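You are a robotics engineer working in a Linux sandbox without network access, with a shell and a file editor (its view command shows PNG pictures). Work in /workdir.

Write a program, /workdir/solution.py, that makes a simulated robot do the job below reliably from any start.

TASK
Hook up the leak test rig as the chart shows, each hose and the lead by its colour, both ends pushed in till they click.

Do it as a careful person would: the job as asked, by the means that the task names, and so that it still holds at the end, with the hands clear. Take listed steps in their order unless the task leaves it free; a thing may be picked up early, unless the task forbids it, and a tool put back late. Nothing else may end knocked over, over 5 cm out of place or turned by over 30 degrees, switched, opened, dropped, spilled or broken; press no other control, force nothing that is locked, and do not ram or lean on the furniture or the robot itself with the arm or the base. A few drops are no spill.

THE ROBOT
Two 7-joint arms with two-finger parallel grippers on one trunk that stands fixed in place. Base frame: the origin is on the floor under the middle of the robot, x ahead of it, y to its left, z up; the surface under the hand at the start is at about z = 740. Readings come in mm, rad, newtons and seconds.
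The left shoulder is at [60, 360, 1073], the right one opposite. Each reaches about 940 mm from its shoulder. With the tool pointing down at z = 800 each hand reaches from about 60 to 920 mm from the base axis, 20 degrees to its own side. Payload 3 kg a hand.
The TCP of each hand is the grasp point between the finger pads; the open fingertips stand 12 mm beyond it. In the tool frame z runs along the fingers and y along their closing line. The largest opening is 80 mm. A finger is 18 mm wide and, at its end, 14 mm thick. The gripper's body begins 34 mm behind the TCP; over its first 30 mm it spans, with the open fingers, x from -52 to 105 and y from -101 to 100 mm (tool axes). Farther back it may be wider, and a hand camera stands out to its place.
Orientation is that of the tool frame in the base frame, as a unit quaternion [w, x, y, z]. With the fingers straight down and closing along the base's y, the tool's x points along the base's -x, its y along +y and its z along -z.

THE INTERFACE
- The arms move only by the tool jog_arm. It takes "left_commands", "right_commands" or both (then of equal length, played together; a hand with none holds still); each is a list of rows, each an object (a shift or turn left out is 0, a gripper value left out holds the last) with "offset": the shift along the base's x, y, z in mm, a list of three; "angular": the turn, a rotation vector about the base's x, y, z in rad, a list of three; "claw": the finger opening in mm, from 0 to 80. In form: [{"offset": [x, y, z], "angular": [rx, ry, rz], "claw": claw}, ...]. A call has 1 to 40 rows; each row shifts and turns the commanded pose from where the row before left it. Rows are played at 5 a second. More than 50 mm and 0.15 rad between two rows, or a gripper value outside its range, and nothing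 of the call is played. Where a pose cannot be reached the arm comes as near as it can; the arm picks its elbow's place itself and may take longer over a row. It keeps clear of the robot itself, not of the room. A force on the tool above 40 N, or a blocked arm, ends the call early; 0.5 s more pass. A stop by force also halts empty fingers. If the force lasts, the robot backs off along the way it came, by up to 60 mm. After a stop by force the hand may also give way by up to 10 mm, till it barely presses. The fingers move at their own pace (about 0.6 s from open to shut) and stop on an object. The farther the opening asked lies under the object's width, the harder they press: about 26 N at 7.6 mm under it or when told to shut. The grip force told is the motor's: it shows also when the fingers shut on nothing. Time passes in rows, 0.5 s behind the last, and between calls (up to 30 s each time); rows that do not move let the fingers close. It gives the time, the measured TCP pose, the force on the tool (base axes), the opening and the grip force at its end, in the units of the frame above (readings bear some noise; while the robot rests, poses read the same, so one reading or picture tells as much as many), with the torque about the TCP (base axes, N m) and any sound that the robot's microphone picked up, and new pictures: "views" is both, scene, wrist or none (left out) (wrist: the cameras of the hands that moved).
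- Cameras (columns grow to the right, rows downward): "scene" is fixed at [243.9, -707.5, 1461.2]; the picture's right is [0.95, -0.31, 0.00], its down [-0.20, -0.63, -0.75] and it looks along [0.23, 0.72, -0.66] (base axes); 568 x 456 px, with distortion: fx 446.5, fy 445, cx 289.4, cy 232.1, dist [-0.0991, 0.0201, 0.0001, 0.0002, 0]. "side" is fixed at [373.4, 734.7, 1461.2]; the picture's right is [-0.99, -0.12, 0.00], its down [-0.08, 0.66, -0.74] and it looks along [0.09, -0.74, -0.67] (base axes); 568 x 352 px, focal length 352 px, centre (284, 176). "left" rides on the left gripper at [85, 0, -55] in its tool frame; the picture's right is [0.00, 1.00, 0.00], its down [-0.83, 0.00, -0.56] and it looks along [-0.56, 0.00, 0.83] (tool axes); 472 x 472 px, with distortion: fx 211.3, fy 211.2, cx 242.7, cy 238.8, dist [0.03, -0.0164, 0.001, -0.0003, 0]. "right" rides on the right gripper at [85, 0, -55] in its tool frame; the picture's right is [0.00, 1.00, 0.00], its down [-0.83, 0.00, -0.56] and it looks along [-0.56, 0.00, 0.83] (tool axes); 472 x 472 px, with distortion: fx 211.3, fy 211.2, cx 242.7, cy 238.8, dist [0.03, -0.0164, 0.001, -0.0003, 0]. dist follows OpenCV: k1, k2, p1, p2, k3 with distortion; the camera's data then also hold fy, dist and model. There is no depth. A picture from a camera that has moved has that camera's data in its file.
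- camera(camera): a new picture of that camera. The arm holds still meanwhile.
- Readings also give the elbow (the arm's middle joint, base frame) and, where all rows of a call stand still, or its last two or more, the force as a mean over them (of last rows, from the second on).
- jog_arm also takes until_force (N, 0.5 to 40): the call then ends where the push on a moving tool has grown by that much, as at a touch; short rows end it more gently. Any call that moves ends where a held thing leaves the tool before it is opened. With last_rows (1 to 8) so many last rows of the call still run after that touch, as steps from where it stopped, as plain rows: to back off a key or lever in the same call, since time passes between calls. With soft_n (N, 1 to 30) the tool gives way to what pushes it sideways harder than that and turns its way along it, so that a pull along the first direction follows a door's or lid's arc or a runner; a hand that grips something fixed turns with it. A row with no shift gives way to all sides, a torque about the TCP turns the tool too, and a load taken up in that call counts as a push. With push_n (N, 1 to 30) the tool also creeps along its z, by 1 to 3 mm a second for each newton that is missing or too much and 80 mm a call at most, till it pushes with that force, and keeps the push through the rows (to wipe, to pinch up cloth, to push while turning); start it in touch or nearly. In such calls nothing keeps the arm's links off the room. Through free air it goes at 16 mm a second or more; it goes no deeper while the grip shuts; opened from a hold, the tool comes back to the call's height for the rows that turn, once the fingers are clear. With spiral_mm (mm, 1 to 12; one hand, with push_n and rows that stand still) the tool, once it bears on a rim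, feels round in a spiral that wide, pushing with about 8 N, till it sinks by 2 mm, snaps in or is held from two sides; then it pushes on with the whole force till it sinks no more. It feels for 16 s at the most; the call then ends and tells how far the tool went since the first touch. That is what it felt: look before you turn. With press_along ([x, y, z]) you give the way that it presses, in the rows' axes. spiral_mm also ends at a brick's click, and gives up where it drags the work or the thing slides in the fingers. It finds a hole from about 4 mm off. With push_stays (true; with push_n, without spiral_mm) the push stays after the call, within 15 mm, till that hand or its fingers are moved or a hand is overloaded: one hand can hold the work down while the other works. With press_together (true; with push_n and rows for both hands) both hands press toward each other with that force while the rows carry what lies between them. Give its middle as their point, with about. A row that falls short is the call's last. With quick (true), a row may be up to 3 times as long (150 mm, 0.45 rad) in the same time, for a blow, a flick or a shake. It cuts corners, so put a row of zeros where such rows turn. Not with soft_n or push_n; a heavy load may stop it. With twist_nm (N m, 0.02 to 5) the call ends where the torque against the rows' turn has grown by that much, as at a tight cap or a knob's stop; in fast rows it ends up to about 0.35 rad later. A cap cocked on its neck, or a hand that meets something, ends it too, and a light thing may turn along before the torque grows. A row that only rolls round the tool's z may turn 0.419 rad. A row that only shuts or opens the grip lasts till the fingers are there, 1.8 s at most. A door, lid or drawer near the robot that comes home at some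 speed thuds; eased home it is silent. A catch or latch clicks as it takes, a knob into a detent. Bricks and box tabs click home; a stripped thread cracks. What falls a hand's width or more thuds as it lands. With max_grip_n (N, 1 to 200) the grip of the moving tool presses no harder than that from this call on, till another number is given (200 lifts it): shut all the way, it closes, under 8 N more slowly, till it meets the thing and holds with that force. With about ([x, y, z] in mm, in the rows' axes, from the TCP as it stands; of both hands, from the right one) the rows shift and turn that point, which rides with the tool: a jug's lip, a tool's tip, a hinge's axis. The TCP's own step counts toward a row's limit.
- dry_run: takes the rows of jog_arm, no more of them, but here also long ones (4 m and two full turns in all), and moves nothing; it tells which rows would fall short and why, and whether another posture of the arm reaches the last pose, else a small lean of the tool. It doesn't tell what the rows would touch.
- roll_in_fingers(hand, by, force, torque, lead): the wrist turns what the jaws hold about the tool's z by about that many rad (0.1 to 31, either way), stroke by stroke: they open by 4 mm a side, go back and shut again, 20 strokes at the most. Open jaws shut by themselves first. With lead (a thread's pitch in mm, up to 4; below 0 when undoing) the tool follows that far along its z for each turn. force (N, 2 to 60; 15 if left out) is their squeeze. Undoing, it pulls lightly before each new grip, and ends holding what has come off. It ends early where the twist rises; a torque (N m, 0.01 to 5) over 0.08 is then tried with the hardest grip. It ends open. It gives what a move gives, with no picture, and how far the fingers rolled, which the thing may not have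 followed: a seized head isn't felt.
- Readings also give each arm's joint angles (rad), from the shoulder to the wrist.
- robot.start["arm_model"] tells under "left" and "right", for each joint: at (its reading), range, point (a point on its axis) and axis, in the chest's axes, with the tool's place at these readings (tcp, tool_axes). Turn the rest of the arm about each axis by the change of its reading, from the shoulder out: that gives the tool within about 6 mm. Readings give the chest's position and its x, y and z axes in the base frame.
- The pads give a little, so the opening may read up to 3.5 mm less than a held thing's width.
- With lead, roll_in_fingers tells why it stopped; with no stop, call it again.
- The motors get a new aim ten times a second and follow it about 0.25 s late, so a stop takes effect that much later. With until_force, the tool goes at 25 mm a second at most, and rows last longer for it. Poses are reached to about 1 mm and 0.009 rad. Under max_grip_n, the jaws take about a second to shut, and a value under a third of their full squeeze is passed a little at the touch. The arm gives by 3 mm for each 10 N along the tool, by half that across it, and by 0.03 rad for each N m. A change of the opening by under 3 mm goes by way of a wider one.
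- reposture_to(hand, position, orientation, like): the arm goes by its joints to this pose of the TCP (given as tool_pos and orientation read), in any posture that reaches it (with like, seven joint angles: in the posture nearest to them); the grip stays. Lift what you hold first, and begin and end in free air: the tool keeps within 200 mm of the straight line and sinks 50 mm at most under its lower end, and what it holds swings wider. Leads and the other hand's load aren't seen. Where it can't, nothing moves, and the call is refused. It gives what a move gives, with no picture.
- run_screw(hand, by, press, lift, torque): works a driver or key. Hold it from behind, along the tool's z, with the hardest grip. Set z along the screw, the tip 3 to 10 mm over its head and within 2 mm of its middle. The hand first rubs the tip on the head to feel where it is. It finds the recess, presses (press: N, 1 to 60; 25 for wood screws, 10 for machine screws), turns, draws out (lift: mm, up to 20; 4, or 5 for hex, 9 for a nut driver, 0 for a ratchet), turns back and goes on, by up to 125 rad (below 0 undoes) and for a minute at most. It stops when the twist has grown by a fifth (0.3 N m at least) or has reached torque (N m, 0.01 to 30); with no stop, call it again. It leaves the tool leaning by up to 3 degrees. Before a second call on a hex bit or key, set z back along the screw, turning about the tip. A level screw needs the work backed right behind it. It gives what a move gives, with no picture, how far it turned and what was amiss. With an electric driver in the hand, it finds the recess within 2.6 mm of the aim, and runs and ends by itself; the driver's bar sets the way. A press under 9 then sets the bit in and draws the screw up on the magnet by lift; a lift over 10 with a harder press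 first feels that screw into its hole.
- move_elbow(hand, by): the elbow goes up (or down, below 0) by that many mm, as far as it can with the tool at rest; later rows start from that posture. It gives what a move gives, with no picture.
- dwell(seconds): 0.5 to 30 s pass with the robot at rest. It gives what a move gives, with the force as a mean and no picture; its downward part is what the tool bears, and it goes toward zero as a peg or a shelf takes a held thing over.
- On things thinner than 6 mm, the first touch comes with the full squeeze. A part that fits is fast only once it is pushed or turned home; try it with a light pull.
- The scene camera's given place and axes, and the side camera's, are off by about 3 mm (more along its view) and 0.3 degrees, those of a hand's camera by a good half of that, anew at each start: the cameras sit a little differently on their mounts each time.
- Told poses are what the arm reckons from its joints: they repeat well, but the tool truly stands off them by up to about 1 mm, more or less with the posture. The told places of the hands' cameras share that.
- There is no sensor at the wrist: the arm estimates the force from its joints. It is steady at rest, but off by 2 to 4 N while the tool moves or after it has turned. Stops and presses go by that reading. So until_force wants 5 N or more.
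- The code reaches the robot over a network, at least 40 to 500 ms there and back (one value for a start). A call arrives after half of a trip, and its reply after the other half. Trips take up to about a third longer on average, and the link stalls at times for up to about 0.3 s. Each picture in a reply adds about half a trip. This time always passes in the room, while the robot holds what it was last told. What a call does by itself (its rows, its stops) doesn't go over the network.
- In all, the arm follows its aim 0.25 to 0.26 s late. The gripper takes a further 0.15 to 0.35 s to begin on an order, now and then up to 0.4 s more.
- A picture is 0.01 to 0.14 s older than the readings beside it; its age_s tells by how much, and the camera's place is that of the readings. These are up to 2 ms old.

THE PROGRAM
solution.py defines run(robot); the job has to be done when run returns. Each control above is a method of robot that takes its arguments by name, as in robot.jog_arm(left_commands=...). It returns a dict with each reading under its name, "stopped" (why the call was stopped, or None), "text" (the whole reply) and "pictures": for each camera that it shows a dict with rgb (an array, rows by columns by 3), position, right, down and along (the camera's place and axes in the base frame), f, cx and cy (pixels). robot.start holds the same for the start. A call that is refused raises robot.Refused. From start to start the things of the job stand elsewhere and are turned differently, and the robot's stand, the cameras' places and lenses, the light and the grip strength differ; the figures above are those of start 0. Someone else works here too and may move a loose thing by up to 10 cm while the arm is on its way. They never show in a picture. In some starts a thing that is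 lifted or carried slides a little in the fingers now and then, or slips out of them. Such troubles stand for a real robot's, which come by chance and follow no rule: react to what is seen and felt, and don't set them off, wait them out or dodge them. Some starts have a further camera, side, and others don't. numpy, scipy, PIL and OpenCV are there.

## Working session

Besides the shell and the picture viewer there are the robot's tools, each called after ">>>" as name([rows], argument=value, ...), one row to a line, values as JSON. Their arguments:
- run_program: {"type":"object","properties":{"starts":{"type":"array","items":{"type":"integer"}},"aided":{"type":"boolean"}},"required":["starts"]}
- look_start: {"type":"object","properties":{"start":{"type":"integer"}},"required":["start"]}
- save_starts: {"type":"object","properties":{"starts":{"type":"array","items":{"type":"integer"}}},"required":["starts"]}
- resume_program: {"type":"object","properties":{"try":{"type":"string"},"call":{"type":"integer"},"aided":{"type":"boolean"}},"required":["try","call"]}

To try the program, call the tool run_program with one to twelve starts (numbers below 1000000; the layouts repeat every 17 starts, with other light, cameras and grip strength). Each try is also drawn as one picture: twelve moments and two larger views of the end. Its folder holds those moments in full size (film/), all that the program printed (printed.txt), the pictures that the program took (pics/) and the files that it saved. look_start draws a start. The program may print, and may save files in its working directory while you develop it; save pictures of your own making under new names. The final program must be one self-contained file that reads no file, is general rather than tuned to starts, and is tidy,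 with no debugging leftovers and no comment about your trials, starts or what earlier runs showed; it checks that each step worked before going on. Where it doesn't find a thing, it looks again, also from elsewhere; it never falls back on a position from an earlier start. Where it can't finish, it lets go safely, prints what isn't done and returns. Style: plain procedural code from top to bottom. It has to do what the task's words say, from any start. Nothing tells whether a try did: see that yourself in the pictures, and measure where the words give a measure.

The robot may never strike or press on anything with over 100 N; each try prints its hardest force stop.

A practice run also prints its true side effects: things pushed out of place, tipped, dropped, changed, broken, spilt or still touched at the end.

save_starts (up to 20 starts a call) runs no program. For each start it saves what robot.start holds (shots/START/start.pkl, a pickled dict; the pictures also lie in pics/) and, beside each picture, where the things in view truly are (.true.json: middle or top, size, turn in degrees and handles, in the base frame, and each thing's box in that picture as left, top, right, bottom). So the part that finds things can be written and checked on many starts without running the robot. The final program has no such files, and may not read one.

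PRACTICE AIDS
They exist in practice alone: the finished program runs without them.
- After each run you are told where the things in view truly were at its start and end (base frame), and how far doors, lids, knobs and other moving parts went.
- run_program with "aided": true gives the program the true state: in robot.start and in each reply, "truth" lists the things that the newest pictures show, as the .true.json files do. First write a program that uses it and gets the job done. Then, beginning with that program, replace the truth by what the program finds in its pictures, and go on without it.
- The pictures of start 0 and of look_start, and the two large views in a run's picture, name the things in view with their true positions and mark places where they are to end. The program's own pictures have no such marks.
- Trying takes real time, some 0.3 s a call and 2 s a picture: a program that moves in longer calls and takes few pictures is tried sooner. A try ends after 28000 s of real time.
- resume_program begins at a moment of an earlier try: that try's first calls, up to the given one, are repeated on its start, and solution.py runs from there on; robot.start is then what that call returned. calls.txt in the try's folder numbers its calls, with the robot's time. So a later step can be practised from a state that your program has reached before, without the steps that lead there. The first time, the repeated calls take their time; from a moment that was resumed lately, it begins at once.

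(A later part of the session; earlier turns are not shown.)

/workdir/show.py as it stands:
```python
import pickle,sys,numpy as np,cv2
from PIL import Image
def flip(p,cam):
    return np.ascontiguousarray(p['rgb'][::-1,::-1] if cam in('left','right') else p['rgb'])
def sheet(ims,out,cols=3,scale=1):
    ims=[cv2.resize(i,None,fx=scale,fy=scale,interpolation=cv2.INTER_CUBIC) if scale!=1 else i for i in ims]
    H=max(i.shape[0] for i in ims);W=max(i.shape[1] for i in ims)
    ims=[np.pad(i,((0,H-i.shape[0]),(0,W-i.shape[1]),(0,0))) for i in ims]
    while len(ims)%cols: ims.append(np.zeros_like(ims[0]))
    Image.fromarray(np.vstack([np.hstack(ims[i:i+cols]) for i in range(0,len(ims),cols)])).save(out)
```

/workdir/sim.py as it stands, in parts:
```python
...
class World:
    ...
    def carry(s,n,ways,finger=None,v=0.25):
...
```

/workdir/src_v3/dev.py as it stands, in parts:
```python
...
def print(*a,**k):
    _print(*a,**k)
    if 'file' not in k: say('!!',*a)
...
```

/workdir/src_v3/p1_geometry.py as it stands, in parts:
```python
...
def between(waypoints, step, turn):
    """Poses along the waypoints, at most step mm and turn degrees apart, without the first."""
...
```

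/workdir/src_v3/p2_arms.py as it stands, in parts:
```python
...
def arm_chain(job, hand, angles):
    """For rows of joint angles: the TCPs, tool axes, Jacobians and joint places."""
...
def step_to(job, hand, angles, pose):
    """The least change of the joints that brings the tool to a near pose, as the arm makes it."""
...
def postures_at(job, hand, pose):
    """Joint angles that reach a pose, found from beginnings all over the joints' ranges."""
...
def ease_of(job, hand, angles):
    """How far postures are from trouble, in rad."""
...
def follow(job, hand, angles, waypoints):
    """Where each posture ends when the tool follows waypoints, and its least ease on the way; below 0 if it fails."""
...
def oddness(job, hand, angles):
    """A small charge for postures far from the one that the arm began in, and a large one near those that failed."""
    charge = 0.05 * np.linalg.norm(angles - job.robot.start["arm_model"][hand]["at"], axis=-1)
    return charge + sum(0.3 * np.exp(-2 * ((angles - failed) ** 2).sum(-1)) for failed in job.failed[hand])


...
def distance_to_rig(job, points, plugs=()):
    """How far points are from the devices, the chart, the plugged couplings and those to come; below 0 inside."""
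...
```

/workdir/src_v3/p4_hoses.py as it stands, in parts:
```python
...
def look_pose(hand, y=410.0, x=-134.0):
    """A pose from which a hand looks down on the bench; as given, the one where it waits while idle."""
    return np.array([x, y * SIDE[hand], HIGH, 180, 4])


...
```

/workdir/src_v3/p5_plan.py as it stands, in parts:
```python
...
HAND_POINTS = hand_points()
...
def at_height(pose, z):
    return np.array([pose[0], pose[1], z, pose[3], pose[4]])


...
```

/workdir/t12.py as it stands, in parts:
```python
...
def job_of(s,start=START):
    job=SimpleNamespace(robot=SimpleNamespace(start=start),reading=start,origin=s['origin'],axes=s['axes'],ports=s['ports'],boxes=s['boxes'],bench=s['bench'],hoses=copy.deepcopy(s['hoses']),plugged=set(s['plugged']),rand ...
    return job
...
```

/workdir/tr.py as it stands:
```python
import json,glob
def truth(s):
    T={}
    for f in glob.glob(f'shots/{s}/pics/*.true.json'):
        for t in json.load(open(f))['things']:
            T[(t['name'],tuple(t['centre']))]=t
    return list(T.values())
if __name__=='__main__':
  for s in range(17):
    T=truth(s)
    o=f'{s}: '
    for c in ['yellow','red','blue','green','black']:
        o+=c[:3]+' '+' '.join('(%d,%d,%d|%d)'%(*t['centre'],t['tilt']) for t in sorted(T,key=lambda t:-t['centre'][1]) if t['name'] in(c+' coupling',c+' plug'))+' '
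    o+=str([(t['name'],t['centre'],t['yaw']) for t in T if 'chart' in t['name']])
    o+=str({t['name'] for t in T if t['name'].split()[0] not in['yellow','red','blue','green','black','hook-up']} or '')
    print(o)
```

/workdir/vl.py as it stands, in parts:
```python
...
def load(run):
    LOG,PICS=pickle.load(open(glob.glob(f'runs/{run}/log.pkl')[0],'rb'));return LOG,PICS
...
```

```bash
cd /workdir && cat src/p6*.py src/dev.py; cat build.py; ls runs | tail -30
```

```text
# ---------------------------------------------------------------- handling

def fit_hose(picture, colour, near):
    """The hose's best pose beside a pose (x, y, z, heading), and its score."""
    shifts = grid(np.arange(-10, 10.1, 0.5), np.arange(-15, 16, 5)).reshape(-1, 2)
    poses = near + np.column_stack([shifts[:, :1] * unit(near[3] + 90), 0 * shifts[:, 0], shifts[:, 1]])
    patch = grid(np.linspace(-12, 12, 9), (-1.5, 0, 1.5, -7, 7)).reshape(-1, 2)
    weights = np.where(np.abs(patch[:, 1]) < 2, 1 / 27, -0.3 / 18)
    score = tints_at(picture, beside(poses, patch), COLOURS.index(colour)) @ weights - 0.01 * np.abs(shifts[:, 0])
    return np.average(poses, 0, np.exp((score - score.max()) / 0.02)), score.max()


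def aim_closely(job, plan):
    """Look at the place from just above it, and give the pose in which to take hold."""
    picture = find_tints(take_picture(job, plan.hand), 85)
    if plan.at_end:
        seen, score = fit_coupling(picture, plan.hose.colour, plan.anchor, 10, 10)
    else:
        seen, score = fit_hose(picture, plan.hose.colour, plan.anchor)
    if score < (SURE if plan.at_end else 0.4):
        raise Trouble(f"the {plan.hose.colour} hose is not where it was seen")
    pose = plan.pose + np.array([*(seen - plan.anchor)[:2], 0, 0, 0])
    turned = pose + (0, 0, 0, np.clip(wrap(seen[3] - plan.anchor[3]), -8, 8), 0)
    if plan.kind != "press" and hand_room(job, turned) > 6:
        return turned
    for back in range(5):
        if hand_room(job, pose - (back, 0, 0, 0, 0)) > 2.5:
            return pose - (back, 0, 0, 0, 0)
    raise Trouble("there is no room for the hand")


def feel_down(job, hand, pose):
    """Lower the fingertips till they touch; a touch above the bench is tried twice. Gives its height."""
    for _ in range(2):
        move(job, hand, at_height(pose, touch_height(pose[4]) - 5), step=2.5, until_force=6)
        height = where(job, hand)[2] - touch_height(pose[4])
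        if height < 3.5:
            break
    return height


def holds_thing(job, plan):
    """Whether the fingers' gap fits what the plan takes hold of."""
    gap = job.reading[plan.hand + "_finger_gap"]
    return 11 < gap < 18 if plan.kind in ("plug", "grip") else gap < 7.5


def take_hold(job, plan):
    """Bring the hand down to a hose and take hold of it. Gives the pose in which it did."""
    hand, other = plan.hand, HANDS[plan.hand == "left"]
    top, *above, close, _ = plan.down
    poses = np.array([*plan.down, plan.pose, *plan.carry, *plan.up])
    if (SIDE[other] * np.vstack([poses[:, :3], wrists_of(poses)])[:, 1]).max() > 140:
        take_posture(job, other, look_pose(other, 660 - SIDE[other] * job.origin[1]))
    job.failed[hand].append(plan.angles)
    take_posture(job, hand, top, plan.angles)
    check_reach(job, hand, [*above, close, plan.pose, *plan.carry])
    travel(job, hand, *above, close)
    job.failed[hand].pop()
    pose = aim_closely(job, plan)
    set_fingers(job, hand, plan.gap)
    travel(job, hand, at_height(pose, close[2]), *([at_height(pose, pose[2] + 28)] if close[2] < 100 else []), step=20)
    highest = (24 if plan.at_end else 14) if plan.kind == "press" else 8 if (plan.kind, pose[4]) == ("grip", 0) else 3.5
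    if feel_down(job, hand, pose) > highest:
        raise Trouble("the fingers do not get down far enough")
    pose[2] = where(job, hand)[2] + (-2 if plan.kind == "press" else 1)
    move(job, hand, pose)
    if plan.kind != "press":
        set_fingers(job, hand, 0)
    if not holds_thing(job, plan):
        raise Trouble(f"the fingers did not get the {plan.hose.colour} hose alone")
    return pose


def pull(job, plan):
    """Move a hose as planned and lay it down."""
    plan.hose.pulls.append(plan.index)
    pose = take_hold(job, plan)
    if plan.kind == "press":
        travel(job, plan.hand, *(at_height(way, pose[2]) for way in plan.carry[1:]), step=10, until_force=20)
    else:
        travel(job, plan.hand, *(at_height(way, pose[2] + LIFT) for way in (pose, *plan.carry[1:])), step=22, turn=6)
        if move(job, plan.hand, at_height(plan.carry[-1], pose[2] + 1.5), step=3, until_force=7):
            move(job, plan.hand, where(job, plan.hand) + (0, 0, 2, 0, 0))
        set_fingers(job, plan.hand, plan.gap + 4)
    travel(job, plan.hand, *plan.up)


def look_at_grip(job, plan, pose):
    """Before a port, see how the coupling sits in the fingers. Gives the hand's pose with the coupling home."""
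    picture = find_tints(take_picture(job, plan.hand), 101)
    held, score = fit_coupling(picture, plan.hose.colour, np.array([pose[0] + GRIP_BACK, pose[1], PORT_HEIGHT, 0]), 10, 0)
    ahead = held[0] - pose[0]
    if score < SURE or not holds_thing(job, plan) or not 1 < ahead < 18:
        raise Trouble(f"the {plan.hose.colour} coupling does not sit right in the fingers")
    return np.array([-BODY / 2 - ahead, *pose[1:]])


def push_home(job, plan, home):
    """Push the held coupling into its port: straight, else feeling for the hole, else rocking it."""
    hand, inward = plan.hand, job.axes[:, 0].tolist()
    pin = np.array([PIN[plan.hose.colour], 0, 0, 0, 0])
    for rise in (0, -3, 3):
        aim = home + (0, 0, rise, 0, 0)
        travel(job, hand, aim - pin - (8, 0, 0, 0, 0), step=10)
        job.heard = ""
        move(job, hand, aim + (8, 0, 0, 0, 0), step=2, until_force=16)
        if "snap" not in job.heard:
            jog(job, hand, [{"offset": [0, 0, 0]}] * 5, push_n=16, spiral_mm=6, press_along=inward)
        for rock in (0.015, -0.015, -0.015, 0.015):
            if "snap" in job.heard or where(job, hand)[0] < home[0] - pin[0] + 2 or not holds_thing(job, plan):
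                break
            jog(job, hand, [{"angular": (rock * job.axes[:, 1]).tolist()}] * 5, push_n=14, press_along=inward,
                about=(job.axes @ (-home[0], 0, PORT_HEIGHT - home[2])).tolist())
        if "snap" in job.heard and where(job, hand)[0] > home[0] - 8:
            return
        if not holds_thing(job, plan):
            break
        move(job, hand, where(job, hand) - pin - (6, 0, 0, 0, 0), step=5)
    raise Trouble(f"the {plan.hose.colour} coupling did not click home")


def plug(job, plan):
    """Take a coupling and push it into its port till it clicks."""
    grasp = take_hold(job, plan)
    before = at_height(plan.carry[-1], grasp[2] + PORT_HEIGHT - RADIUS)
    travel(job, plan.hand, *plan.carry[:-1], before, step=22, turn=6)
    push_home(job, plan, look_at_grip(job, plan, before))
    job.plugged.add(plan.hose.ports[plan.end])
    set_fingers(job, plan.hand, 28)
    job.aim[plan.hand] = measured_pose(job, plan.hand)
    travel(job, plan.hand, *plan.up, step=25)


def let_go(job, hand):
    """After trouble: lay down on the bench whatever a hand may hold, and raise the hand."""
    job.aim[hand] = measured_pose(job, hand)
    pose = where(job, hand)
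    if pose[2] > HIGH - 30:
        return
    if job.reading[hand + "_finger_gap"] < 24 and job.reading[hand + "_finger_force"] > 5:
        if pose[2] > 38:
            move(job, hand, np.array([min(pose[0], -170), *pose[1:]]), step=12)
            feel_down(job, hand, where(job, hand))
        move(job, hand, where(job, hand) + (0, 0, 3, 0, 0))
        set_fingers(job, hand, job.reading[hand + "_finger_gap"] + 16)
    pose = where(job, hand)
    back = pose - (12, 0, 0, 0, 0) if hand_room(job, pose) < 8 else pose
    way = best_ways_up(job, hand, np.array([job.reading[hand + "_joint angles"]]), pose)[0][0]
    move(job, hand, back + (0, 0, 12, 0, 0), *([at_height(back, HIGH)] if way is None else way), step=25)


# ---------------------------------------------------------------- the job

def hook_up(job):
    """Look, plan and act till every port is plugged, or nothing more can be done."""
    find_rig(job)
    go_to_look(job, "right")
    read_chart(job)
    hand, idle = "left", 0
    for _ in range(70):
        plan, idle = None, idle + 1
        try:
            survey(job, hand)
            if len(job.plugged) == PORTS:
                return
            plan = next_plan(job)
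            if plan:
                hand, idle = plan.hand, 0
                (plug if plan.kind == "plug" else pull)(job, plan)
        except Trouble as trouble:
            print("Looking again:", trouble)
            if plan:
                plan.hose.misses.append((plan.kind, plan.anchor))
            for either in HANDS:
                let_go(job, either)
        if idle > 3:
            return
        if idle:
            for hose in job.hoses.values():
                hose.misses.clear()


def run(robot):
    job = SimpleNamespace(robot=robot, reading=robot.start, origin=np.array([0, 0, BENCH_HEIGHT]), axes=np.eye(3),
                          ports=np.zeros((0, 3)), boxes=[], bench=None, hoses={}, plugged=set(), heard="",
                          mounts={hand: np.zeros((2, 3)) for hand in HANDS}, failed={hand: [] for hand in HANDS},
                          spots={}, options={}, random=np.random.default_rng(0))
    job.aim = {hand: measured_pose(job, hand) for hand in HANDS}
    try:
        hook_up(job)
    except (Trouble, robot.Refused) as trouble:
        print("Stopped:", trouble)
        for hand in HANDS:
            let_go(job, hand)
    missing = [f"the {hose.colour} hose's {('inner', 'outer')[end]} end"
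               for hose in job.hoses.values() for end in (0, 1) if hose.ports[end] not in job.plugged]
    if missing or not job.hoses:
        print("Not plugged in:", ", ".join(missing) or "all hoses")
    else:
        print("All ten ends have clicked home as the chart shows.")


# ======== dev hooks
import pickle,copy,time
LOG=[];TXT=open('log.txt','w');LIMIT=%LIMIT%
def say(*a):
    print(*a,file=TXT);TXT.flush()
def r1(x): return np.round(np.asarray(x,float),1).tolist()
def hook(name,after):
    f=globals()[name]
    def g(*a,**k):
        r=f(*a,**k);after(r,*a,**k);return r
    globals()[name]=g
PICS=[]
def keep(p,job,hand):
    q=copy.copy(p);q.rgb=cv2.imencode('.png',p.rgb.astype(np.uint8))[1];PICS.append(q)
hook('take_picture',keep)
def state(job):
    return dict(hoses=copy.deepcopy(job.hoses),plugged=set(job.plugged),origin=job.origin,axes=job.axes,ports=job.ports,boxes=job.boxes,bench=job.bench,t=job.reading['t'],npic=len(PICS))
def planned(p,job):
    LOG.append(dict(state(job),plan=copy.deepcopy(p)))
    pickle.dump((LOG,PICS),open('log.pkl','wb'))
    say('#%d t=%.0f'%(len(LOG)-1,job.reading['t']),None if p is None else f'{p.hose.colour} {p.kind}{p.end if p.kind=="plug" else p.index} {p.hand} {np.round(p.pose).astype(int).tolist()} -> {np.round(p.carry[-1]).astype(int).tolist()} cpu={time.process_time():.0f} merit={p.merit:.2f}')
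    if len(LOG)>LIMIT: raise Trouble('limit')
hook('next_plan',planned)
hook('aim_closely',lambda r,job,p:say('  aim',r1(r-p.pose)))
hook('feel_down',lambda r,job,h,p:say('  touch',r1(r),r1(job.reading[h+'_force'])))
hook('take_hold',lambda r,job,p:say('  gap',job.reading[p.hand+'_finger_gap']))
hook('look_at_grip',lambda r,job,p,b:say('  home',r1(r),'from',r1(b)))
hook('push_home',lambda r,job,p,h:say('  seated',r1(where(job,p.hand)-h),r1(job.reading[p.hand+'_force'])))
hook('fit_coupling',lambda r,pic,c,near,reach,swing:(reach==10 or reach==14 and r[1]<0.7) and say('  fit',c,reach,r1(r[0]-near),round(r[1],2)))
hook('fit_hose',lambda r,pic,c,near:say('  fithose',c,r1(r[0]-near),round(r[1],2)))
def jogged(r,job,hand,rows,**o):
    if 'push_n' in o or (r and 'until_force' not in o) or o.get('until_force',0)>10 or job.reading.get('heard'):
        say('  jog',{k:v for k,v in o.items() if k in('until_force','spiral_mm','push_n')},'at',r1(where(job,hand)),'F',r1(job.reading[hand+'_force']),job.reading.get('heard'),(r or '')[:90])
hook('jog',jogged)
hook('measure_ports',lambda r,job,P,ports:say('mounts',{h:(r1(m[0]),r1(m[1]*57.3)) for h,m in job.mounts.items()},'ports',r1(r[:,:2]),r1((r-ports)[:,:2].mean(0))))
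hook('find_hose',lambda r,job,h,*a:r or say('  unseen',h.colour))
_print=print
def print(*a,**k):
    _print(*a,**k)
    if 'file' not in k: say('!!',*a)
_hook_up=hook_up
def hook_up(job):
    try: _hook_up(job)
    finally:
        LOG.append(dict(state(job),plan=None));pickle.dump((LOG,PICS),open('log.pkl','wb'))
        print('steps',len(LOG)-1,'origin',r1(job.origin),[r1((job.origin+job.axes@p)[1]) for p in job.ports])
import glob,sys
s=''.join(open(f).read() for f in sorted(glob.glob('src/p[0-9]*.py')))
if len(sys.argv)>1: s+=open('src/dev.py').read().replace('%LIMIT%',sys.argv[1])
compile(s,'x','exec');open('solution.py','w').write(s)
013_start25
013_start42
013_start8
014_start9
015_start51
015_start52
015_start53
015_start54
015_start55
015_start56
015_start57
015_start58
015_start59
015_start60
015_start61
015_start62
016_start51
017_start51
018_start63
018_start64
018_start65
018_start66
018_start67
018_start68
018_start70
018_start71
018_start73
018_start74
018_start76
018_start78
```

```bash
cd /workdir && cat runs/018_start64/log.txt | tail -20; tail -8 runs/018_start64/calls.txt | cut -c1-300; cat runs/018_start64/printed.txt | tail -20; ls runs/018_start64 runs/018_start64/film
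```

```text
mounts {'left': ([1.3, -1.3, -2.4], [0.1, -0.1, 0.1]), 'right': ([1.9, 1.0, 1.6], [-0.0, -0.0, -0.0])} ports [[560.3, 348.6], [561.1, 234.9], [561.2, 126.2], [560.9, 78.3], [560.8, 30.1], [560.5, -17.9], [560.0, -65.8], [559.6, -172.7], [560.1, -224.9], [559.9, -276.5]] [0.2, 1.0]
#0 t=34 yellow grip48 left [-246, 265, 12, 91, 0] -> [-218, 541, 44, 116, 0] cpu=21 merit=-0.14
  fit yellow 10 [0.7, -3.2, 0.0, 0.9] 1.22
  aim [0.7, -3.2, 0.0, 0.9, 0.0]
  touch 0.6 [-0.5, -1.0, -0.1]
  gap 14.2
!! Looking again: the left arm did not take its posture (stopped (left hand): the force on the tool passed its limit at 40 N (the readings are from after the stop); the commanded pose is now the measured one)
!! steps 1 origin [560.5, 36.0, 740.0] [348.6, 234.9, 126.2, 78.3, 30.1, -17.9, -65.8, -172.7, -224.9, -276.5]
!! Stopped: row 1 steps farther than a row can; nothing moved
29 66.6 s jog_arm
30 67.4 s jog_arm
31 68.6 s jog_arm
32 72.4 s jog_arm
33 75.2 s jog_arm
34 76.2 s jog_arm
35 79.2 s jog_arm
36 81.7 s reposture_to
  File "solution.py", line 1415, in run
    let_go(job, hand)
    ~~~~~~^^^^^^^^^^^
  File "solution.py", line 1370, in let_go
    move(job, hand, back + (0, 0, 12, 0, 0), *([at_height(back, HIGH)] if way is None else way), step=25)
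    ~~~~^^^^^^^^^^^^^^^^^^^^^^^^^^^^^^^^^^^^^^^^^^^^^^^^^^^^^^^^^^^^^^^^^^^^^^^^^^^^^^^^^^^^^^^^^^^^^^^^^
  File "solution.py", line 379, in move
    stopped = jog(job, hand, rows[begin:begin + 40], **options)
  File "solution.py", line 1433, in g
    r=f(*a,**k);after(r,*a,**k);return r
  File "solution.py", line 366, in jog
    job.reading = job.robot.jog_arm(**{hand + "_commands": rows}, **options)
                  ~~~~~~~~~~~~~~~~~^^^^^^^^^^^^^^^^^^^^^^^^^^^^^^^^^^^^^^^^^
           ~~~~~~~~~~~~^^
Refused: row 1 steps farther than a row can; nothing moved
runs/018_start64:
calls.txt
film
film.png
log.pkl
log.txt
pics
printed.txt
solution.py

runs/018_start64/film:
00_0s.png
01_5s.png
02_10s.png
03_18s.png
04_25s.png
05_32s.png
06_55s.png
07_62s.png
08_67s.png
09_75s.png
10_82s.png
11_82s.png
```

```bash
cd /workdir && for s in 63 67 71 74 68 70 78; do echo == $s; grep -n -i "jog.*\(force\|block\)" runs/018_start$s/log.txt | grep -v "until_force': 16" | cut -c1-230 | head -12; grep '!!' runs/018_start$s/log.txt | cut -c1-200; done
```

```text
== 63
27:  jog {'until_force': 20} at [-138.0, -234.4, 17.5, 179.9, -20.3] F [0.0, 4.1, 2.9] None 
43:  jog {'until_force': 20} at [-105.0, -132.0, 14.9, 180.0, -29.1] F [-0.2, -0.6, 1.4] None stopped in row 15 (left hand): the force on the tool passed its limit at 40 N (the reading
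!! Looking again: the left hand did not get where it should (stopped in row 15 (left hand): the force on the tool passed its limit at 40 N (the readings are from after the stop); the commanded pose is
!! steps 21 origin [509.4, -63.5, 740.0] [249.7, 135.0, 26.1, -21.8, -68.8, -116.9, -166.1, -273.1, -324.7, -376.7]
!! All ten ends have clicked home as the chart shows.
== 67
22:  jog {'until_force': 20} at [-147.4, -80.7, 17.5, -179.9, -20.1] F [0.1, 1.9, 6.2] None 
38:  jog {'until_force': 20} at [-139.3, -128.7, 18.2, 179.8, -20.0] F [2.5, 5.2, 6.1] None 
!! steps 19 origin [560.1, 36.8, 740.0] [350.3, 235.8, 126.8, 79.0, 30.8, -17.5, -65.1, -172.4, -224.8, -276.8]
!! All ten ends have clicked home as the chart shows.
== 71
57:  jog {'until_force': 20} at [-152.0, 91.9, 17.6, 179.6, -20.2] F [1.3, 3.2, 7.8] None 
!! steps 27 origin [510.2, -63.2, 740.0] [250.7, 135.3, 26.6, -21.7, -69.9, -118.0, -166.0, -272.6, -325.0, -377.0]
!! All ten ends have clicked home as the chart shows.
== 74
27:  jog {'until_force': 20} at [-121.3, 126.6, 17.5, 179.9, -19.9] F [0.6, 2.2, 7.9] None 
38:  jog {'until_force': 20} at [-83.1, -155.4, 16.1, -180.0, -29.1] F [-0.3, 2.4, 6.7] None 
49:  jog {'until_force': 20} at [-73.7, -96.6, 17.2, -179.8, -29.0] F [-0.3, 2.8, 2.9] None 
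55:  jog {'until_force': 20} at [-76.0, -115.5, 17.9, 180.0, -20.0] F [-0.9, 2.8, 5.5] None 
66:  jog {'until_force': 20} at [-82.0, -23.0, 17.8, 179.8, -19.7] F [0.3, -1.3, 7.1] None 
222:  jog {'until_force': 20} at [-124.3, -405.7, 16.1, -116.5, -0.5] F [-0.1, 2.3, 6.0] None 
!! Looking again: the yellow hose is not where it was seen
!! Looking again: the fingers do not get down far enough
!! Looking again: the fingers do not get down far enough
!! steps 31 origin [510.4, 36.3, 740.0] [349.5, 234.6, 125.8, 77.5, 29.5, -18.3, -66.3, -173.2, -225.1, -277.0]
!! All ten ends have clicked home as the chart shows.
== 68
37:  jog {'until_force': 20} at [-80.7, 130.6, 17.0, -179.7, -28.6] F [0.2, -1.1, 9.9] None stopped in row 7 (left hand): the force on the tool changed by as much as was asked; the c
44:  jog {'until_force': 20} at [-155.1, 105.3, 17.0, -179.8, -20.0] F [0.4, 5.5, 5.8] None 
50:  jog {'until_force': 20} at [-66.5, -206.2, 17.3, -179.8, -19.7] F [1.3, 2.6, 6.9] None 
149:  jog {'until_force': 20} at [-92.2, -445.7, 18.8, 0.1, 34.7] F [2.1, 2.4, 6.4] None 
!! Looking again: the left hand did not get where it should (stopped in row 7 (left hand): the force on the tool changed by as much as was asked; the commanded pose now lies on the row's line, as far 
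!! steps 23 origin [610.3, -13.3, 740.0] [300.0, 185.0, 76.3, 28.1, -19.7, -67.8, -115.5, -222.5, -275.1, -326.7]
!! All ten ends have clicked home as the chart shows.
== 70
32:  jog {'until_force': 20} at [-126.1, -32.3, 17.0, 159.0, 0.1] F [0.0, -3.8, 6.3] None 
48:  jog {'until_force': 20} at [-62.0, -337.4, 16.3, -180.0, -20.1] F [-0.4, 3.6, 5.1] None 
162:  jog {'until_force': 20} at [-159.2, -22.1, 24.2, -0.0, 42.9] F [-0.9, -1.2, -0.3] None 
168:  jog {'until_force': 20} at [-167.8, -20.6, 27.2, 0.2, 42.9] F [-1.2, -0.7, 0.2] None 
174:  jog {'until_force': 20} at [-176.1, 9.8, 27.4, -0.1, 43.3] F [0.8, -0.9, -1.1] None 
180:  jog {'until_force': 20} at [-181.2, 12.6, 27.3, 0.2, 42.7] F [-1.4, -0.6, -1.2] None 
!! steps 41 origin [660.4, -114.2, 740.0] [199.5, 84.5, -24.4, -72.6, -120.2, -168.2, -216.5, -323.6, -375.7, -428.0]
!! All ten ends have clicked home as the chart shows.
== 78
27:  jog {'until_force': 20} at [-128.5, -44.3, 18.6, 180.0, -29.1] F [-0.5, 4.8, 7.6] None 
!! steps 16 origin [510.5, -113.9, 740.0] [200.0, 85.0, -24.1, -72.5, -120.7, -168.8, -216.8, -323.3, -376.1, -427.8]
!! All ten ends have clicked home as the chart shows.
```

```bash
cd /workdir && python - <<'E'
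from PIL import Image
import glob
fs=sorted(glob.glob('runs/018_start64/film/*.png'))[-3:]
ims=[Image.open(f) for f in fs]
print([i.size for i in ims])
W=sum(i.width for i in ims[:2]);o=Image.new('RGB',(W,ims[0].height))
x=0
for i in ims[:2]: o.paste(i,(x,0));x+=i.width
o.save('v/a.png')
E
cat runs/018_start63/printed.txt | tail; ls runs/018_start63; cat runs/018_start64/printed.txt | head; cat t12.py | head -40; cat lib.py
```

```text
[(640, 400), (640, 400), (640, 400)]
Looking again: the left hand did not get where it should (stopped in row 15 (left hand): the force on the tool passed its limit at 40 N (the readings are from after the stop); the commanded pose is now the measured one)
steps 21 origin [509.4, -63.5, 740.0] [249.7, 135.0, 26.1, -21.8, -68.8, -116.9, -166.1, -273.1, -324.7, -376.7]
All ten ends have clicked home as the chart shows.
calls.txt
film
film.png
log.pkl
log.txt
pics
printed.txt
solution.py
Looking again: the left arm did not take its posture (stopped (left hand): the force on the tool passed its limit at 40 N (the readings are from after the stop); the commanded pose is now the measured one)
steps 1 origin [560.5, 36.0, 740.0] [348.6, 234.9, 126.2, 78.3, 30.1, -17.9, -65.8, -172.7, -224.9, -276.5]
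Stopped: row 1 steps farther than a row can; nothing moved
Traceback (most recent call last):
  File "solution.py", line 1384, in hook_up
    survey(job, hand)
    ~~~~~~^^^^^^^^^^^
  File "solution.py", line 782, in survey
    go_to_look(job, looker, y, x)
    ~~~~~~~~~~^^^^^^^^^^^^^^^^^^^
from vl import *
import copy,time
START=pickle.load(open('shots/0/start.pkl','rb'))
def job_of(s,start=START):
    job=SimpleNamespace(robot=SimpleNamespace(start=start),reading=start,origin=s['origin'],axes=s['axes'],ports=s['ports'],boxes=s['boxes'],bench=s['bench'],hoses=copy.deepcopy(s['hoses']),plugged=set(s['plugged']),random=np.random.default_rng(0),spots={},failed={h:[] for h in HANDS})
    return job
def describe(p):
    return 'None' if p is None else f'{p.hose.colour[:3]}:{p.kind[:4]}{p.end if p.kind=="plug" else p.index}{p.hand[0].upper()}'
# dev: load the program parts into one namespace
import glob,pickle,sys
src=''.join(open(f).read() for f in sorted(glob.glob('/workdir/src/p[0-9]*.py')))
exec(compile(src,'prog','exec'),globals())
from show import sheet
from tr import truth
from PIL import Image
```

View /workdir/v/a.png

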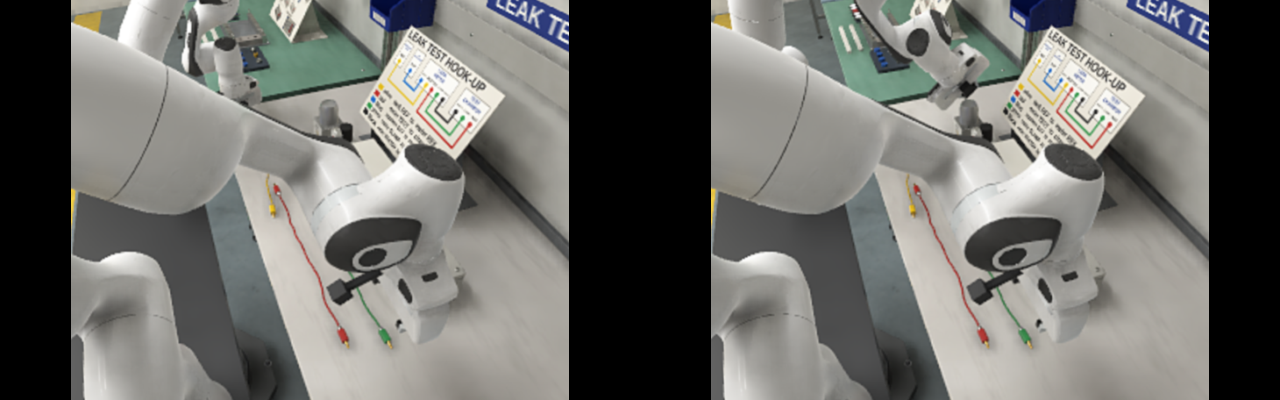

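```bash
cd /workdir && cat > t31.py <<'E'
from t12 import *
LOG,PICS=pickle.load(open('runs/018_start64/log.pkl','rb'))
job=job_of(LOG[0]);p=LOG[0]['plan']
print(np.round(p.up),np.round(p.down))
a,e=follow(job,'left',p.angles[None],[*p.down,p.pose,*p.carry,at_height(p.carry[-1],12),*p.up])
print(a.round(2),e)
pose=look_pose('left',0)
A=postures_at(job,'left',pose);b=A[np.argmax(np.minimum(ease_of(job,'left',A),0.3)-oddness(job,'left',A))]
print(b.round(2))
Q=a[0]+np.linspace(0,1,21)[:,None]*(b-a[0])
tcp,ax,_,pl=arm_chain(job,'left',Q)
for t,x in zip(tcp,ax):
    pts=t+HAND_POINTS@x.T
    print(t.round(),x[:,2].round(2),distance_to_rig(job,pts).min().round(),pts[distance_to_rig(job,pts).argmin()].round())
E
python t31.py
```

```text
[[-218.  541.   40.  116.    0.]
 [-183.  541.   80.  116.    0.]
 [-100.  541.  220.   58.   33.]] [[ -25.  135.  250.    0.   50.]
 [ -25.  135.  215.    0.   50.]
 [-203.  265.   80.   91.    0.]
 [-246.  265.   40.   91.    0.]]
[[ 0.47  0.36 -0.5   2.73 -2.05 -0.19  0.5 ]] [-1.]
[ 0.41 -0.03  0.3   2.34  0.07  0.88  0.66]
[-246.  265.   26.] [ 0.  0. -1.] 145.0 [-145.  239.   60.]
[-218.  253.   28.] [ 0.07  0.02 -1.  ] 117.0 [-117.  235.   69.]
[-190.  242.   33.] [ 0.13  0.04 -0.99] 92.0 [-92. 231.  80.]
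[-165.  231.   39.] [ 0.19  0.06 -0.98] 68.0 [-68. 227.  92.]
[-142.  221.   47.] [ 0.23  0.08 -0.97] 48.0 [-48. 224. 105.]
[-121.  210.   57.] [ 0.27  0.11 -0.96] 30.0 [-30. 222. 119.]
[-102.  200.   68.] [ 0.3   0.13 -0.95] 16.0 [-16. 220. 134.]
[-87. 190.  80.] [ 0.31  0.15 -0.94] 9.0 [ -4. 217. 148.]
[-74. 180.  92.] [ 0.32  0.17 -0.93] 19.0 [-12. 201. 155.]
[-64. 170. 105.] [ 0.33  0.19 -0.93] 28.0 [-19. 182. 160.]
[-56. 159. 118.] [ 0.32  0.2  -0.93] 30.0 [-30. 177. 118.]
[-52. 148. 131.] [ 0.3   0.21 -0.93] 27.0 [-27. 168. 130.]
[-51. 136. 143.] [ 0.28  0.21 -0.94] 27.0 [-27. 157. 142.]
[-52. 123. 155.] [ 0.26  0.21 -0.94] 36.0 [-30. 146. 154.]
[-56. 109. 167.] [ 0.22  0.2  -0.95] 48.0 [-36. 134. 165.]
[-63.  94. 179.] [ 0.18  0.18 -0.97] 59.0 [-45. 120. 175.]
[-72.  77. 191.] [ 0.14  0.16 -0.98] 74.0 [-56. 104. 185.]
[-84.  60. 203.] [ 0.09  0.13 -0.99] 91.0 [-70.  87. 195.]
[-98.  41. 215.] [ 0.04  0.09 -1.  ] 110.0 [-86.  69. 206.]
[-115.   21.  227.] [-0.01  0.05 -1.  ] 131.0 [-105.   49.  216.]
[-134.    0.  240.] [-0.07  0.   -1.  ] 155.0 [-126.  -28.  227.]
```

```bash
cd /workdir && cat > t31.py <<'E'
from t12 import *
LOG,PICS=pickle.load(open('runs/018_start64/log.pkl','rb'))
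job=job_of(LOG[0]);p=LOG[0]['plan']
a=p.angles[None]
for pose in between([*p.down,p.pose,*p.carry,at_height(p.carry[-1],12),*p.up],10,3): a=step_to(job,'left',step_to(job,'left',a,pose),pose)
print(a.round(2))
pose=look_pose('left',0)
A=postures_at(job,'left',pose);b=A[np.argmax(np.minimum(ease_of(job,'left',A),0.3)-oddness(job,'left',A))]
print(b.round(2))
Q=a[0]+np.linspace(0,1,21)[:,None]*(b-a[0])
tcp,ax,_,pl=arm_chain(job,'left',Q)
for t,x in zip(tcp,ax):
    pts=t+HAND_POINTS@x.T
    print(t.round(),x[:,2].round(2),distance_to_rig(job,pts).min().round(),pts[distance_to_rig(job,pts).argmin()].round())
E
python t31.py; grep -c reposture runs/018_start*/calls.txt
```

```text
[[ 0.99  0.42 -1.48  2.27 -2.86 -0.35  0.39]]
[ 0.41 -0.03  0.3   2.34  0.07  0.88  0.66]
[-100.  541.  220.] [ 0.29  0.46 -0.84] 146.0 [-37. 452. 233.]
[-69. 506. 203.] [ 0.37  0.41 -0.84] 113.0 [ -4. 421. 231.]
[-39. 471. 192.] [ 0.44  0.36 -0.83] 75.0 [ 26. 393. 233.]
[-13. 436. 185.] [ 0.5   0.32 -0.81] 50.0 [ 52. 367. 239.]
[ 10. 403. 182.] [ 0.54  0.29 -0.79] 44.0 [ 56. 349. 237.]
[ 30. 372. 183.] [ 0.58  0.28 -0.77] 23.0 [ 60. 363. 187.]
[ 46. 342. 186.] [ 0.61  0.27 -0.75] 4.0 [ 76. 336. 193.]
[ 58. 314. 191.] [ 0.62  0.26 -0.74] -0.0 [ 89. 312. 200.]
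[ 67. 288. 196.] [ 0.63  0.27 -0.73] 2.0 [ 78. 283. 187.]
[ 72. 263. 202.] [ 0.62  0.27 -0.74] -3.0 [ 83. 259. 194.]
[ 73. 240. 208.] [ 0.6   0.27 -0.75] 0.0 [ 85. 236. 200.]
[ 69. 218. 213.] [ 0.57  0.28 -0.77] 6.0 [ 82. 214. 206.]
[ 62. 195. 218.] [ 0.53  0.27 -0.8 ] 12.0 [ 75. 193. 210.]
[ 51. 173. 221.] [ 0.49  0.26 -0.83] 21.0 [ 64. 171. 214.]
[ 36. 150. 224.] [ 0.43  0.24 -0.87] 35.0 [ 58. 172. 228.]
[ 17. 127. 227.] [ 0.36  0.22 -0.91] 51.0 [ 37. 151. 227.]
[ -6. 102. 229.] [ 0.29  0.19 -0.94] 73.0 [-18.  81. 208.]
[-33.  77. 231.] [ 0.21  0.15 -0.97] 83.0 [-27.  50. 216.]
[-63.  52. 233.] [ 0.12  0.1  -0.99] 99.0 [-56.  24. 219.]
[-97.  26. 236.] [ 0.03  0.05 -1.  ] 124.0 [-88.  26. 224.]
[-134.    0.  240.] [-0.07  0.   -1.  ] 155.0 [-126.  -28.  227.]
runs/018_start63/calls.txt:84
runs/018_start64/calls.txt:11
runs/018_start65/calls.txt:90
runs/018_start66/calls.txt:93
runs/018_start67/calls.txt:74
runs/018_start68/calls.txt:152
runs/018_start70/calls.txt:146
runs/018_start71/calls.txt:104
runs/018_start73/calls.txt:112
runs/018_start74/calls.txt:234
runs/018_start76/calls.txt:395
runs/018_start78/calls.txt:63
```

```bash
cd /workdir && grep -A9 "yellow plug1" runs/018_start74/log.txt | cut -c1-200; tail -30 runs/018_start74/log.txt | cut -c1-200; ls runs/018_start74/film; cat vm.py vp.py
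```

```text
#26 t=1616 yellow plug1 left [-125, 167, 15, 27, 39] -> [-52, 313, 58, 0, 39] cpu=300 merit=-0.07
  fit yellow 10 [-2.3, -2.4, -0.0, -1.9] 1.41
  aim [-2.3, -2.4, 0.0, -1.9, 0.0]
  touch 0.4 [-0.5, 0.6, 0.4]
  gap 14.3
  fit yellow 10 [0.1, -1.6, -0.0, 2.1] 0.8
  home [-21.1, 313.3, 58.9, 0.0, 39.0] from [-52.0, 313.3, 58.9, 0.0, 39.0]
  jog {'until_force': 16} at [-23.2, 313.9, 57.3, 0.0, 38.3] F [6.4, 0.1, -3.9] snap stopped in row 14 (left hand): the force on the tool changed by as much as was asked; the 
  seated [-2.2, 0.6, -1.6, 0.0, -0.7] [6.4, 0.1, -3.9]
  unseen black
  fithose black [0.3, 0.6, -0.0, -0.5] 0.82
  aim [0.3, 0.6, 0.0, 0.0, 0.0]
  touch 4.1 [-0.8, 0.7, 2.8]
  gap 0.0
  jog {'until_force': 20} at [-124.3, -405.7, 16.1, -116.5, -0.5] F [-0.1, 2.3, 6.0] None 
#28 t=1730 black grip47 right [-60, -434, 15, -17, 35] -> [-91, -458, 47, -23, 35] cpu=316 merit=-0.02
  fit black 10 [-1.9, 1.1, -0.0, -0.1] 1.22
  aim [-1.9, 1.1, 0.0, -0.1, 0.0]
  touch 0.1 [0.8, 0.6, 0.2]
  gap 14.3
#29 t=1782 black plug1 right [-92, -458, 15, -57, 35] -> [-52, -209, 58, 0, 35] cpu=318 merit=-0.05
  fit black 10 [-1.1, 1.3, -0.0, -0.1] 1.24
  aim [-1.1, 1.3, 0.0, -0.1, 0.0]
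  touch 0.0 [0.6, 0.4, -0.1]
  gap 14.3
  fit black 10 [-1.4, 0.0, 0.0, -0.1] 0.77
  home [-19.6, -209.5, 58.5, 0.0, 35.0] from [-52.0, -209.5, 58.5, 0.0, 35.0]
  jog {'until_force': 16} at [-22.5, -209.5, 57.4, -0.0, 34.6] F [-0.9, 0.5, -0.9] snap stopped in row 14 (right hand): the force on the tool changed by as much as was asked; the
  seated [-2.9, -0.1, -1.1, -0.0, -0.4] [-0.9, 0.5, -0.9]
#30 t=1834 red plug1 right [-206, -377, 15, -89, 35] -> [-52, -313, 58, 0, 35] cpu=319 merit=-0.16
  fit red 10 [-1.5, 0.7, -0.0, -0.5] 1.31
  aim [-1.5, 0.7, 0.0, -0.5, 0.0]
  touch 0.4 [-1.2, 0.5, 0.4]
  gap 14.0
  fit red 10 [-0.7, -0.1, -0.0, -1.8] 0.83
  home [-20.3, -313.3, 58.9, 0.0, 35.0] from [-52.0, -313.3, 58.9, 0.0, 35.0]
  jog {'until_force': 16} at [-22.9, -313.0, 58.8, 0.2, 34.6] F [-0.5, 1.5, -0.1] snap stopped in row 16 (right hand): the force on the tool changed by as much as was asked; the
  seated [-2.6, 0.3, -0.1, 0.2, -0.4] [-0.5, 1.5, -0.1]
!! steps 31 origin [510.4, 36.3, 740.0] [349.5, 234.6, 125.8, 77.5, 29.5, -18.3, -66.3, -173.2, -225.1, -277.0]
!! All ten ends have clicked home as the chart shows.
00_0s.png
01_62s.png
02_97s.png
03_190s.png
04_312s.png
05_458s.png
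06_640s.png
07_878s.png
08_1141s.png
09_1411s.png
10_1656s.png
11_1879s.png
# python vm.py RUN:a:b ... state diagrams from several runs
from vl import *
ims=[]
for arg in sys.argv[1:]:
    r,a,b=arg.split(':');LOG,_=load(r);txt=open(glob.glob(f'runs/{r}/log.txt')[0]).read().split('\n#')
    ims+=[drawl(s,f'{r[-2:]}/{n}'+('!' if n<len(txt) and '!! Look' in txt[n] else '')) for n,s in enumerate(LOG) if int(a)<=n<=int(b)]
sheet(ims,'v/a.png',4,.9)
# python vp.py RUN step [offsets..] : pictures round a step (offset -3..-1 survey before it, 0.. taken in it)
from vl import *
LOG,PICS=load(sys.argv[1]);n=LOG[int(sys.argv[2])]['npic']
offs=list(map(int,sys.argv[3:])) or [-3,-2,-1]
sheet([pic(PICS,n+o).rgb.astype(np.uint8)[::-1,::-1].copy() for o in offs],'v/b.png',3)
```

```bash
cd /workdir && python vp.py 018_start74 31 -3 -2 -1 && python vm.py 018_start74:10:29
```

```text
(no output)
```

View /workdir/v/b.png

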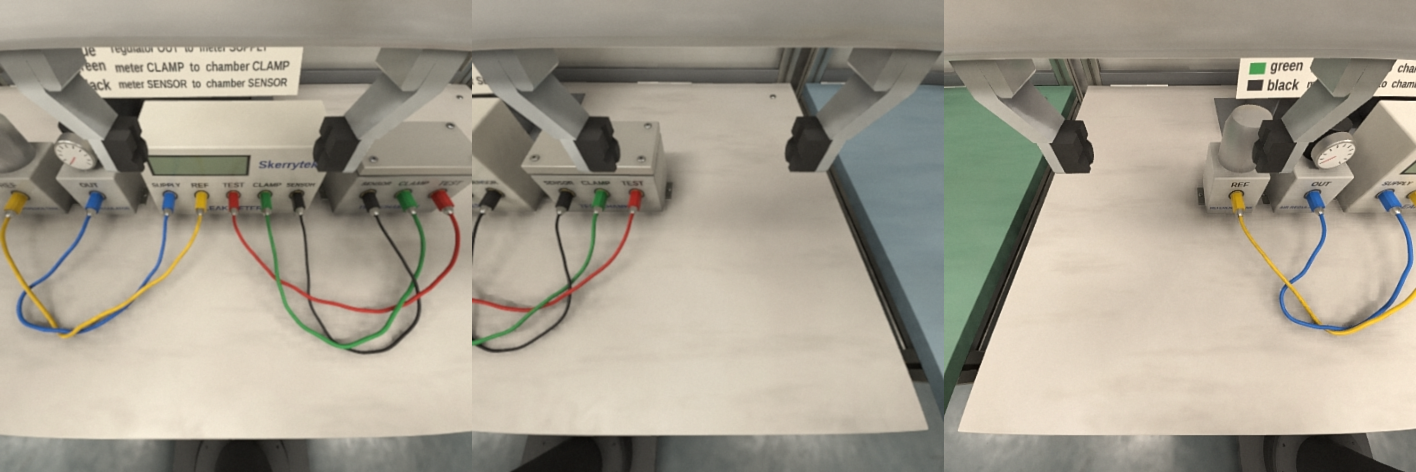

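View /workdir/v/a.png

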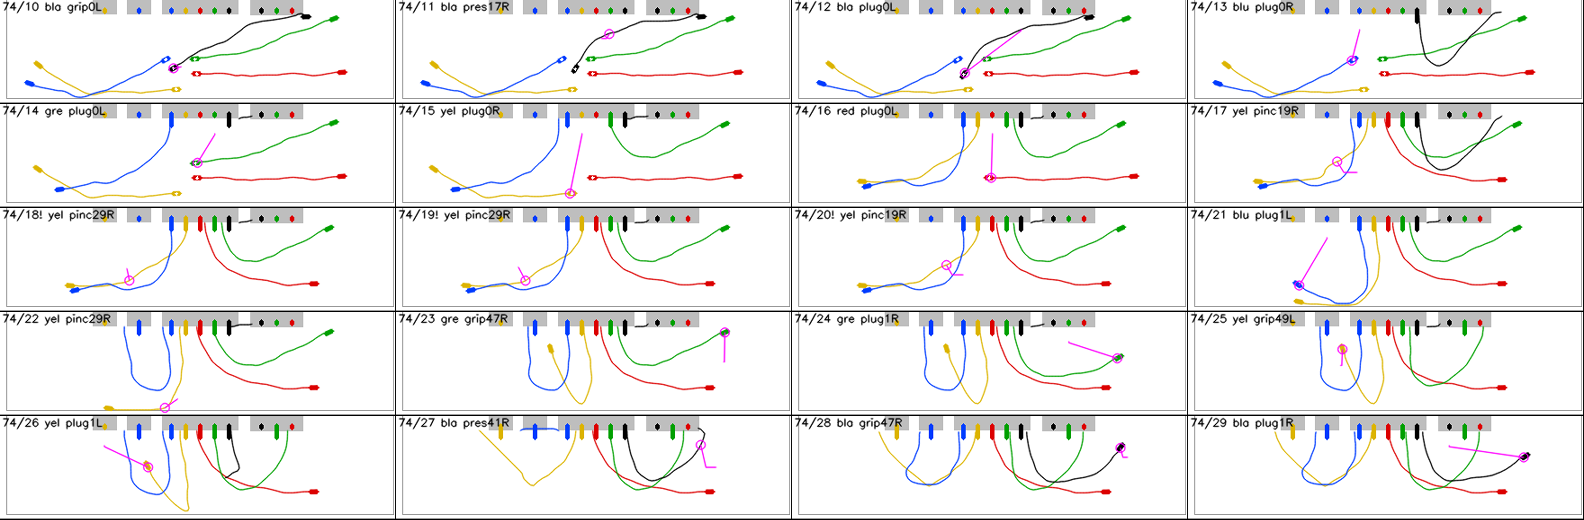

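```bash
cd /workdir && python - <<'E'
import glob,re,numpy as np,collections
D=collections.defaultdict(list)
for f in sorted(glob.glob('runs/018_*/log.txt')):
    for blk in open(f).read().split('\n#')[1:]:
        h=blk.split('\n')[0].split()
        if len(h)>3 and h[3].startswith('plug'):
            m=re.search(r'seated (\[.*?\]) (\[.*?\])',blk)
            if m: D[h[2]+h[3]].append((f[14:16],eval(m[1]),eval(m[2]),blk.count('jog')))
            else: print('no seat',f,blk)
for k,v in sorted(D.items()):
    print(k,' '.join(f'{s}:{a[0]:.1f}/{F[0]:.0f}/{F[2]:.0f}'+('*' if n>1 else '') for s,a,F,n in v))
E
grep -n "yellow plug1" -A9 runs/018_start74/log.txt | grep jog; grep -o "the force on the tool changed.*" runs/018_start68/printed.txt | head -2
```

```text
blackplug0 63:-1.9/-2/0 65:-1.7/-2/0 66:-3.2/-1/1 67:-1.8/-1/0 68:-2.6/1/-2 70:-1.5/-2/0 71:0.2/-1/0 73:0.8/-2/-1 74:-1.6/-2/-1 76:-0.8/-3/-0 78:-0.9/-1/-1
blackplug1 63:-1.2/-0/2 65:-1.8/-0/1 66:-1.9/-1/1 67:-0.6/-2/1 68:-1.8/-1/-1 70:-2.5/-1/-3 71:-1.7/-1/-2 73:-0.4/-1/-0 74:-2.9/-1/-1 76:-1.4/-5/2 78:-1.0/-1/1
blueplug0 63:-0.2/-1/-0 65:0.5/-4/1 66:-0.7/-2/-2 67:-2.7/3/-1 68:-2.8/-3/-1 70:-1.3/-1/-1 71:-2.5/-1/-0 73:-0.1/-2/-1 74:-3.1/-2/-0 76:-1.0/-2/-2 78:-1.0/-1/0
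blueplug1 63:-0.4/-1/1 65:-1.9/-2/0 66:-3.1/-1/1 67:-0.6/-2/0 68:-1.6/-0/-1 70:-0.9/-2/1 71:-0.6/-1/-1 73:-2.3/-1/1 74:-0.3/-2/0 78:-2.8/-1/-0
greenplug0 63:-2.0/-3/-3 65:-1.0/-2/1 66:-0.0/-2/0 67:-0.3/-2/-1 68:-0.6/-1/-2 70:-2.1/-0/-1 71:-1.0/-1/-1 73:-0.8/-0/-1 74:-0.1/-0/0 76:-0.5/-3/-1 78:-1.8/-0/-1*
greenplug1 63:-0.7/-1/1 65:-0.1/-2/-1 66:-0.5/-3/0 67:-2.0/-3/2 68:-0.2/-0/0 70:-1.8/-2/0 71:-3.0/-0/-1 73:0.3/-0/1 74:-1.8/-0/-1 76:-1.2/-2/-0 78:-1.1/-2/0
redplug0 63:-1.8/-3/-0 65:-0.5/-3/-0 66:-2.7/-3/0 67:-1.6/-0/1 68:0.4/0/-1 70:-1.7/-2/-1 71:0.1/-1/-2 73:-1.0/-1/1 74:-0.1/-2/1 76:-1.4/-3/-1 78:-2.4/1/0
redplug1 63:-1.3/-3/2 65:-0.9/-2/-0 66:-1.8/-0/1 67:-1.0/-3/-0 68:-0.2/0/-1 70:-1.7/-2/-1 71:-2.9/-1/-1 73:-0.5/-1/-0 74:-2.6/-0/-0 76:-0.9/-2/0 78:-0.4/-2/0
yellowplug0 63:-0.5/-1/-0 65:-1.1/-1/-1 66:0.3/0/-1 67:-2.7/1/1 68:-3.1/-1/-0 70:-2.0/-1/-1 71:-2.8/-2/0 73:0.3/-2/2 74:-2.9/-2/1 76:-0.6/-1/-2 78:1.0/-1/-0
yellowplug1 63:-1.3/-3/1 65:-0.5/-3/-1 66:-2.1/1/2 67:-0.3/0/0 68:-0.8/0/1 70:-1.9/-2/2 71:-1.4/-1/2 73:-1.8/-4/-0 74:-2.2/6/-4 76:-1.4/-2/0 78:0.2/-1/0
212-  jog {'until_force': 16} at [-23.2, 313.9, 57.3, 0.0, 38.3] F [6.4, 0.1, -3.9] snap stopped in row 14 (left hand): the force on the tool changed by as much as was asked; the 
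the force on the tool changed by as much as was asked; the commanded pose now lies on the row's line, as far along as the tool got)
```

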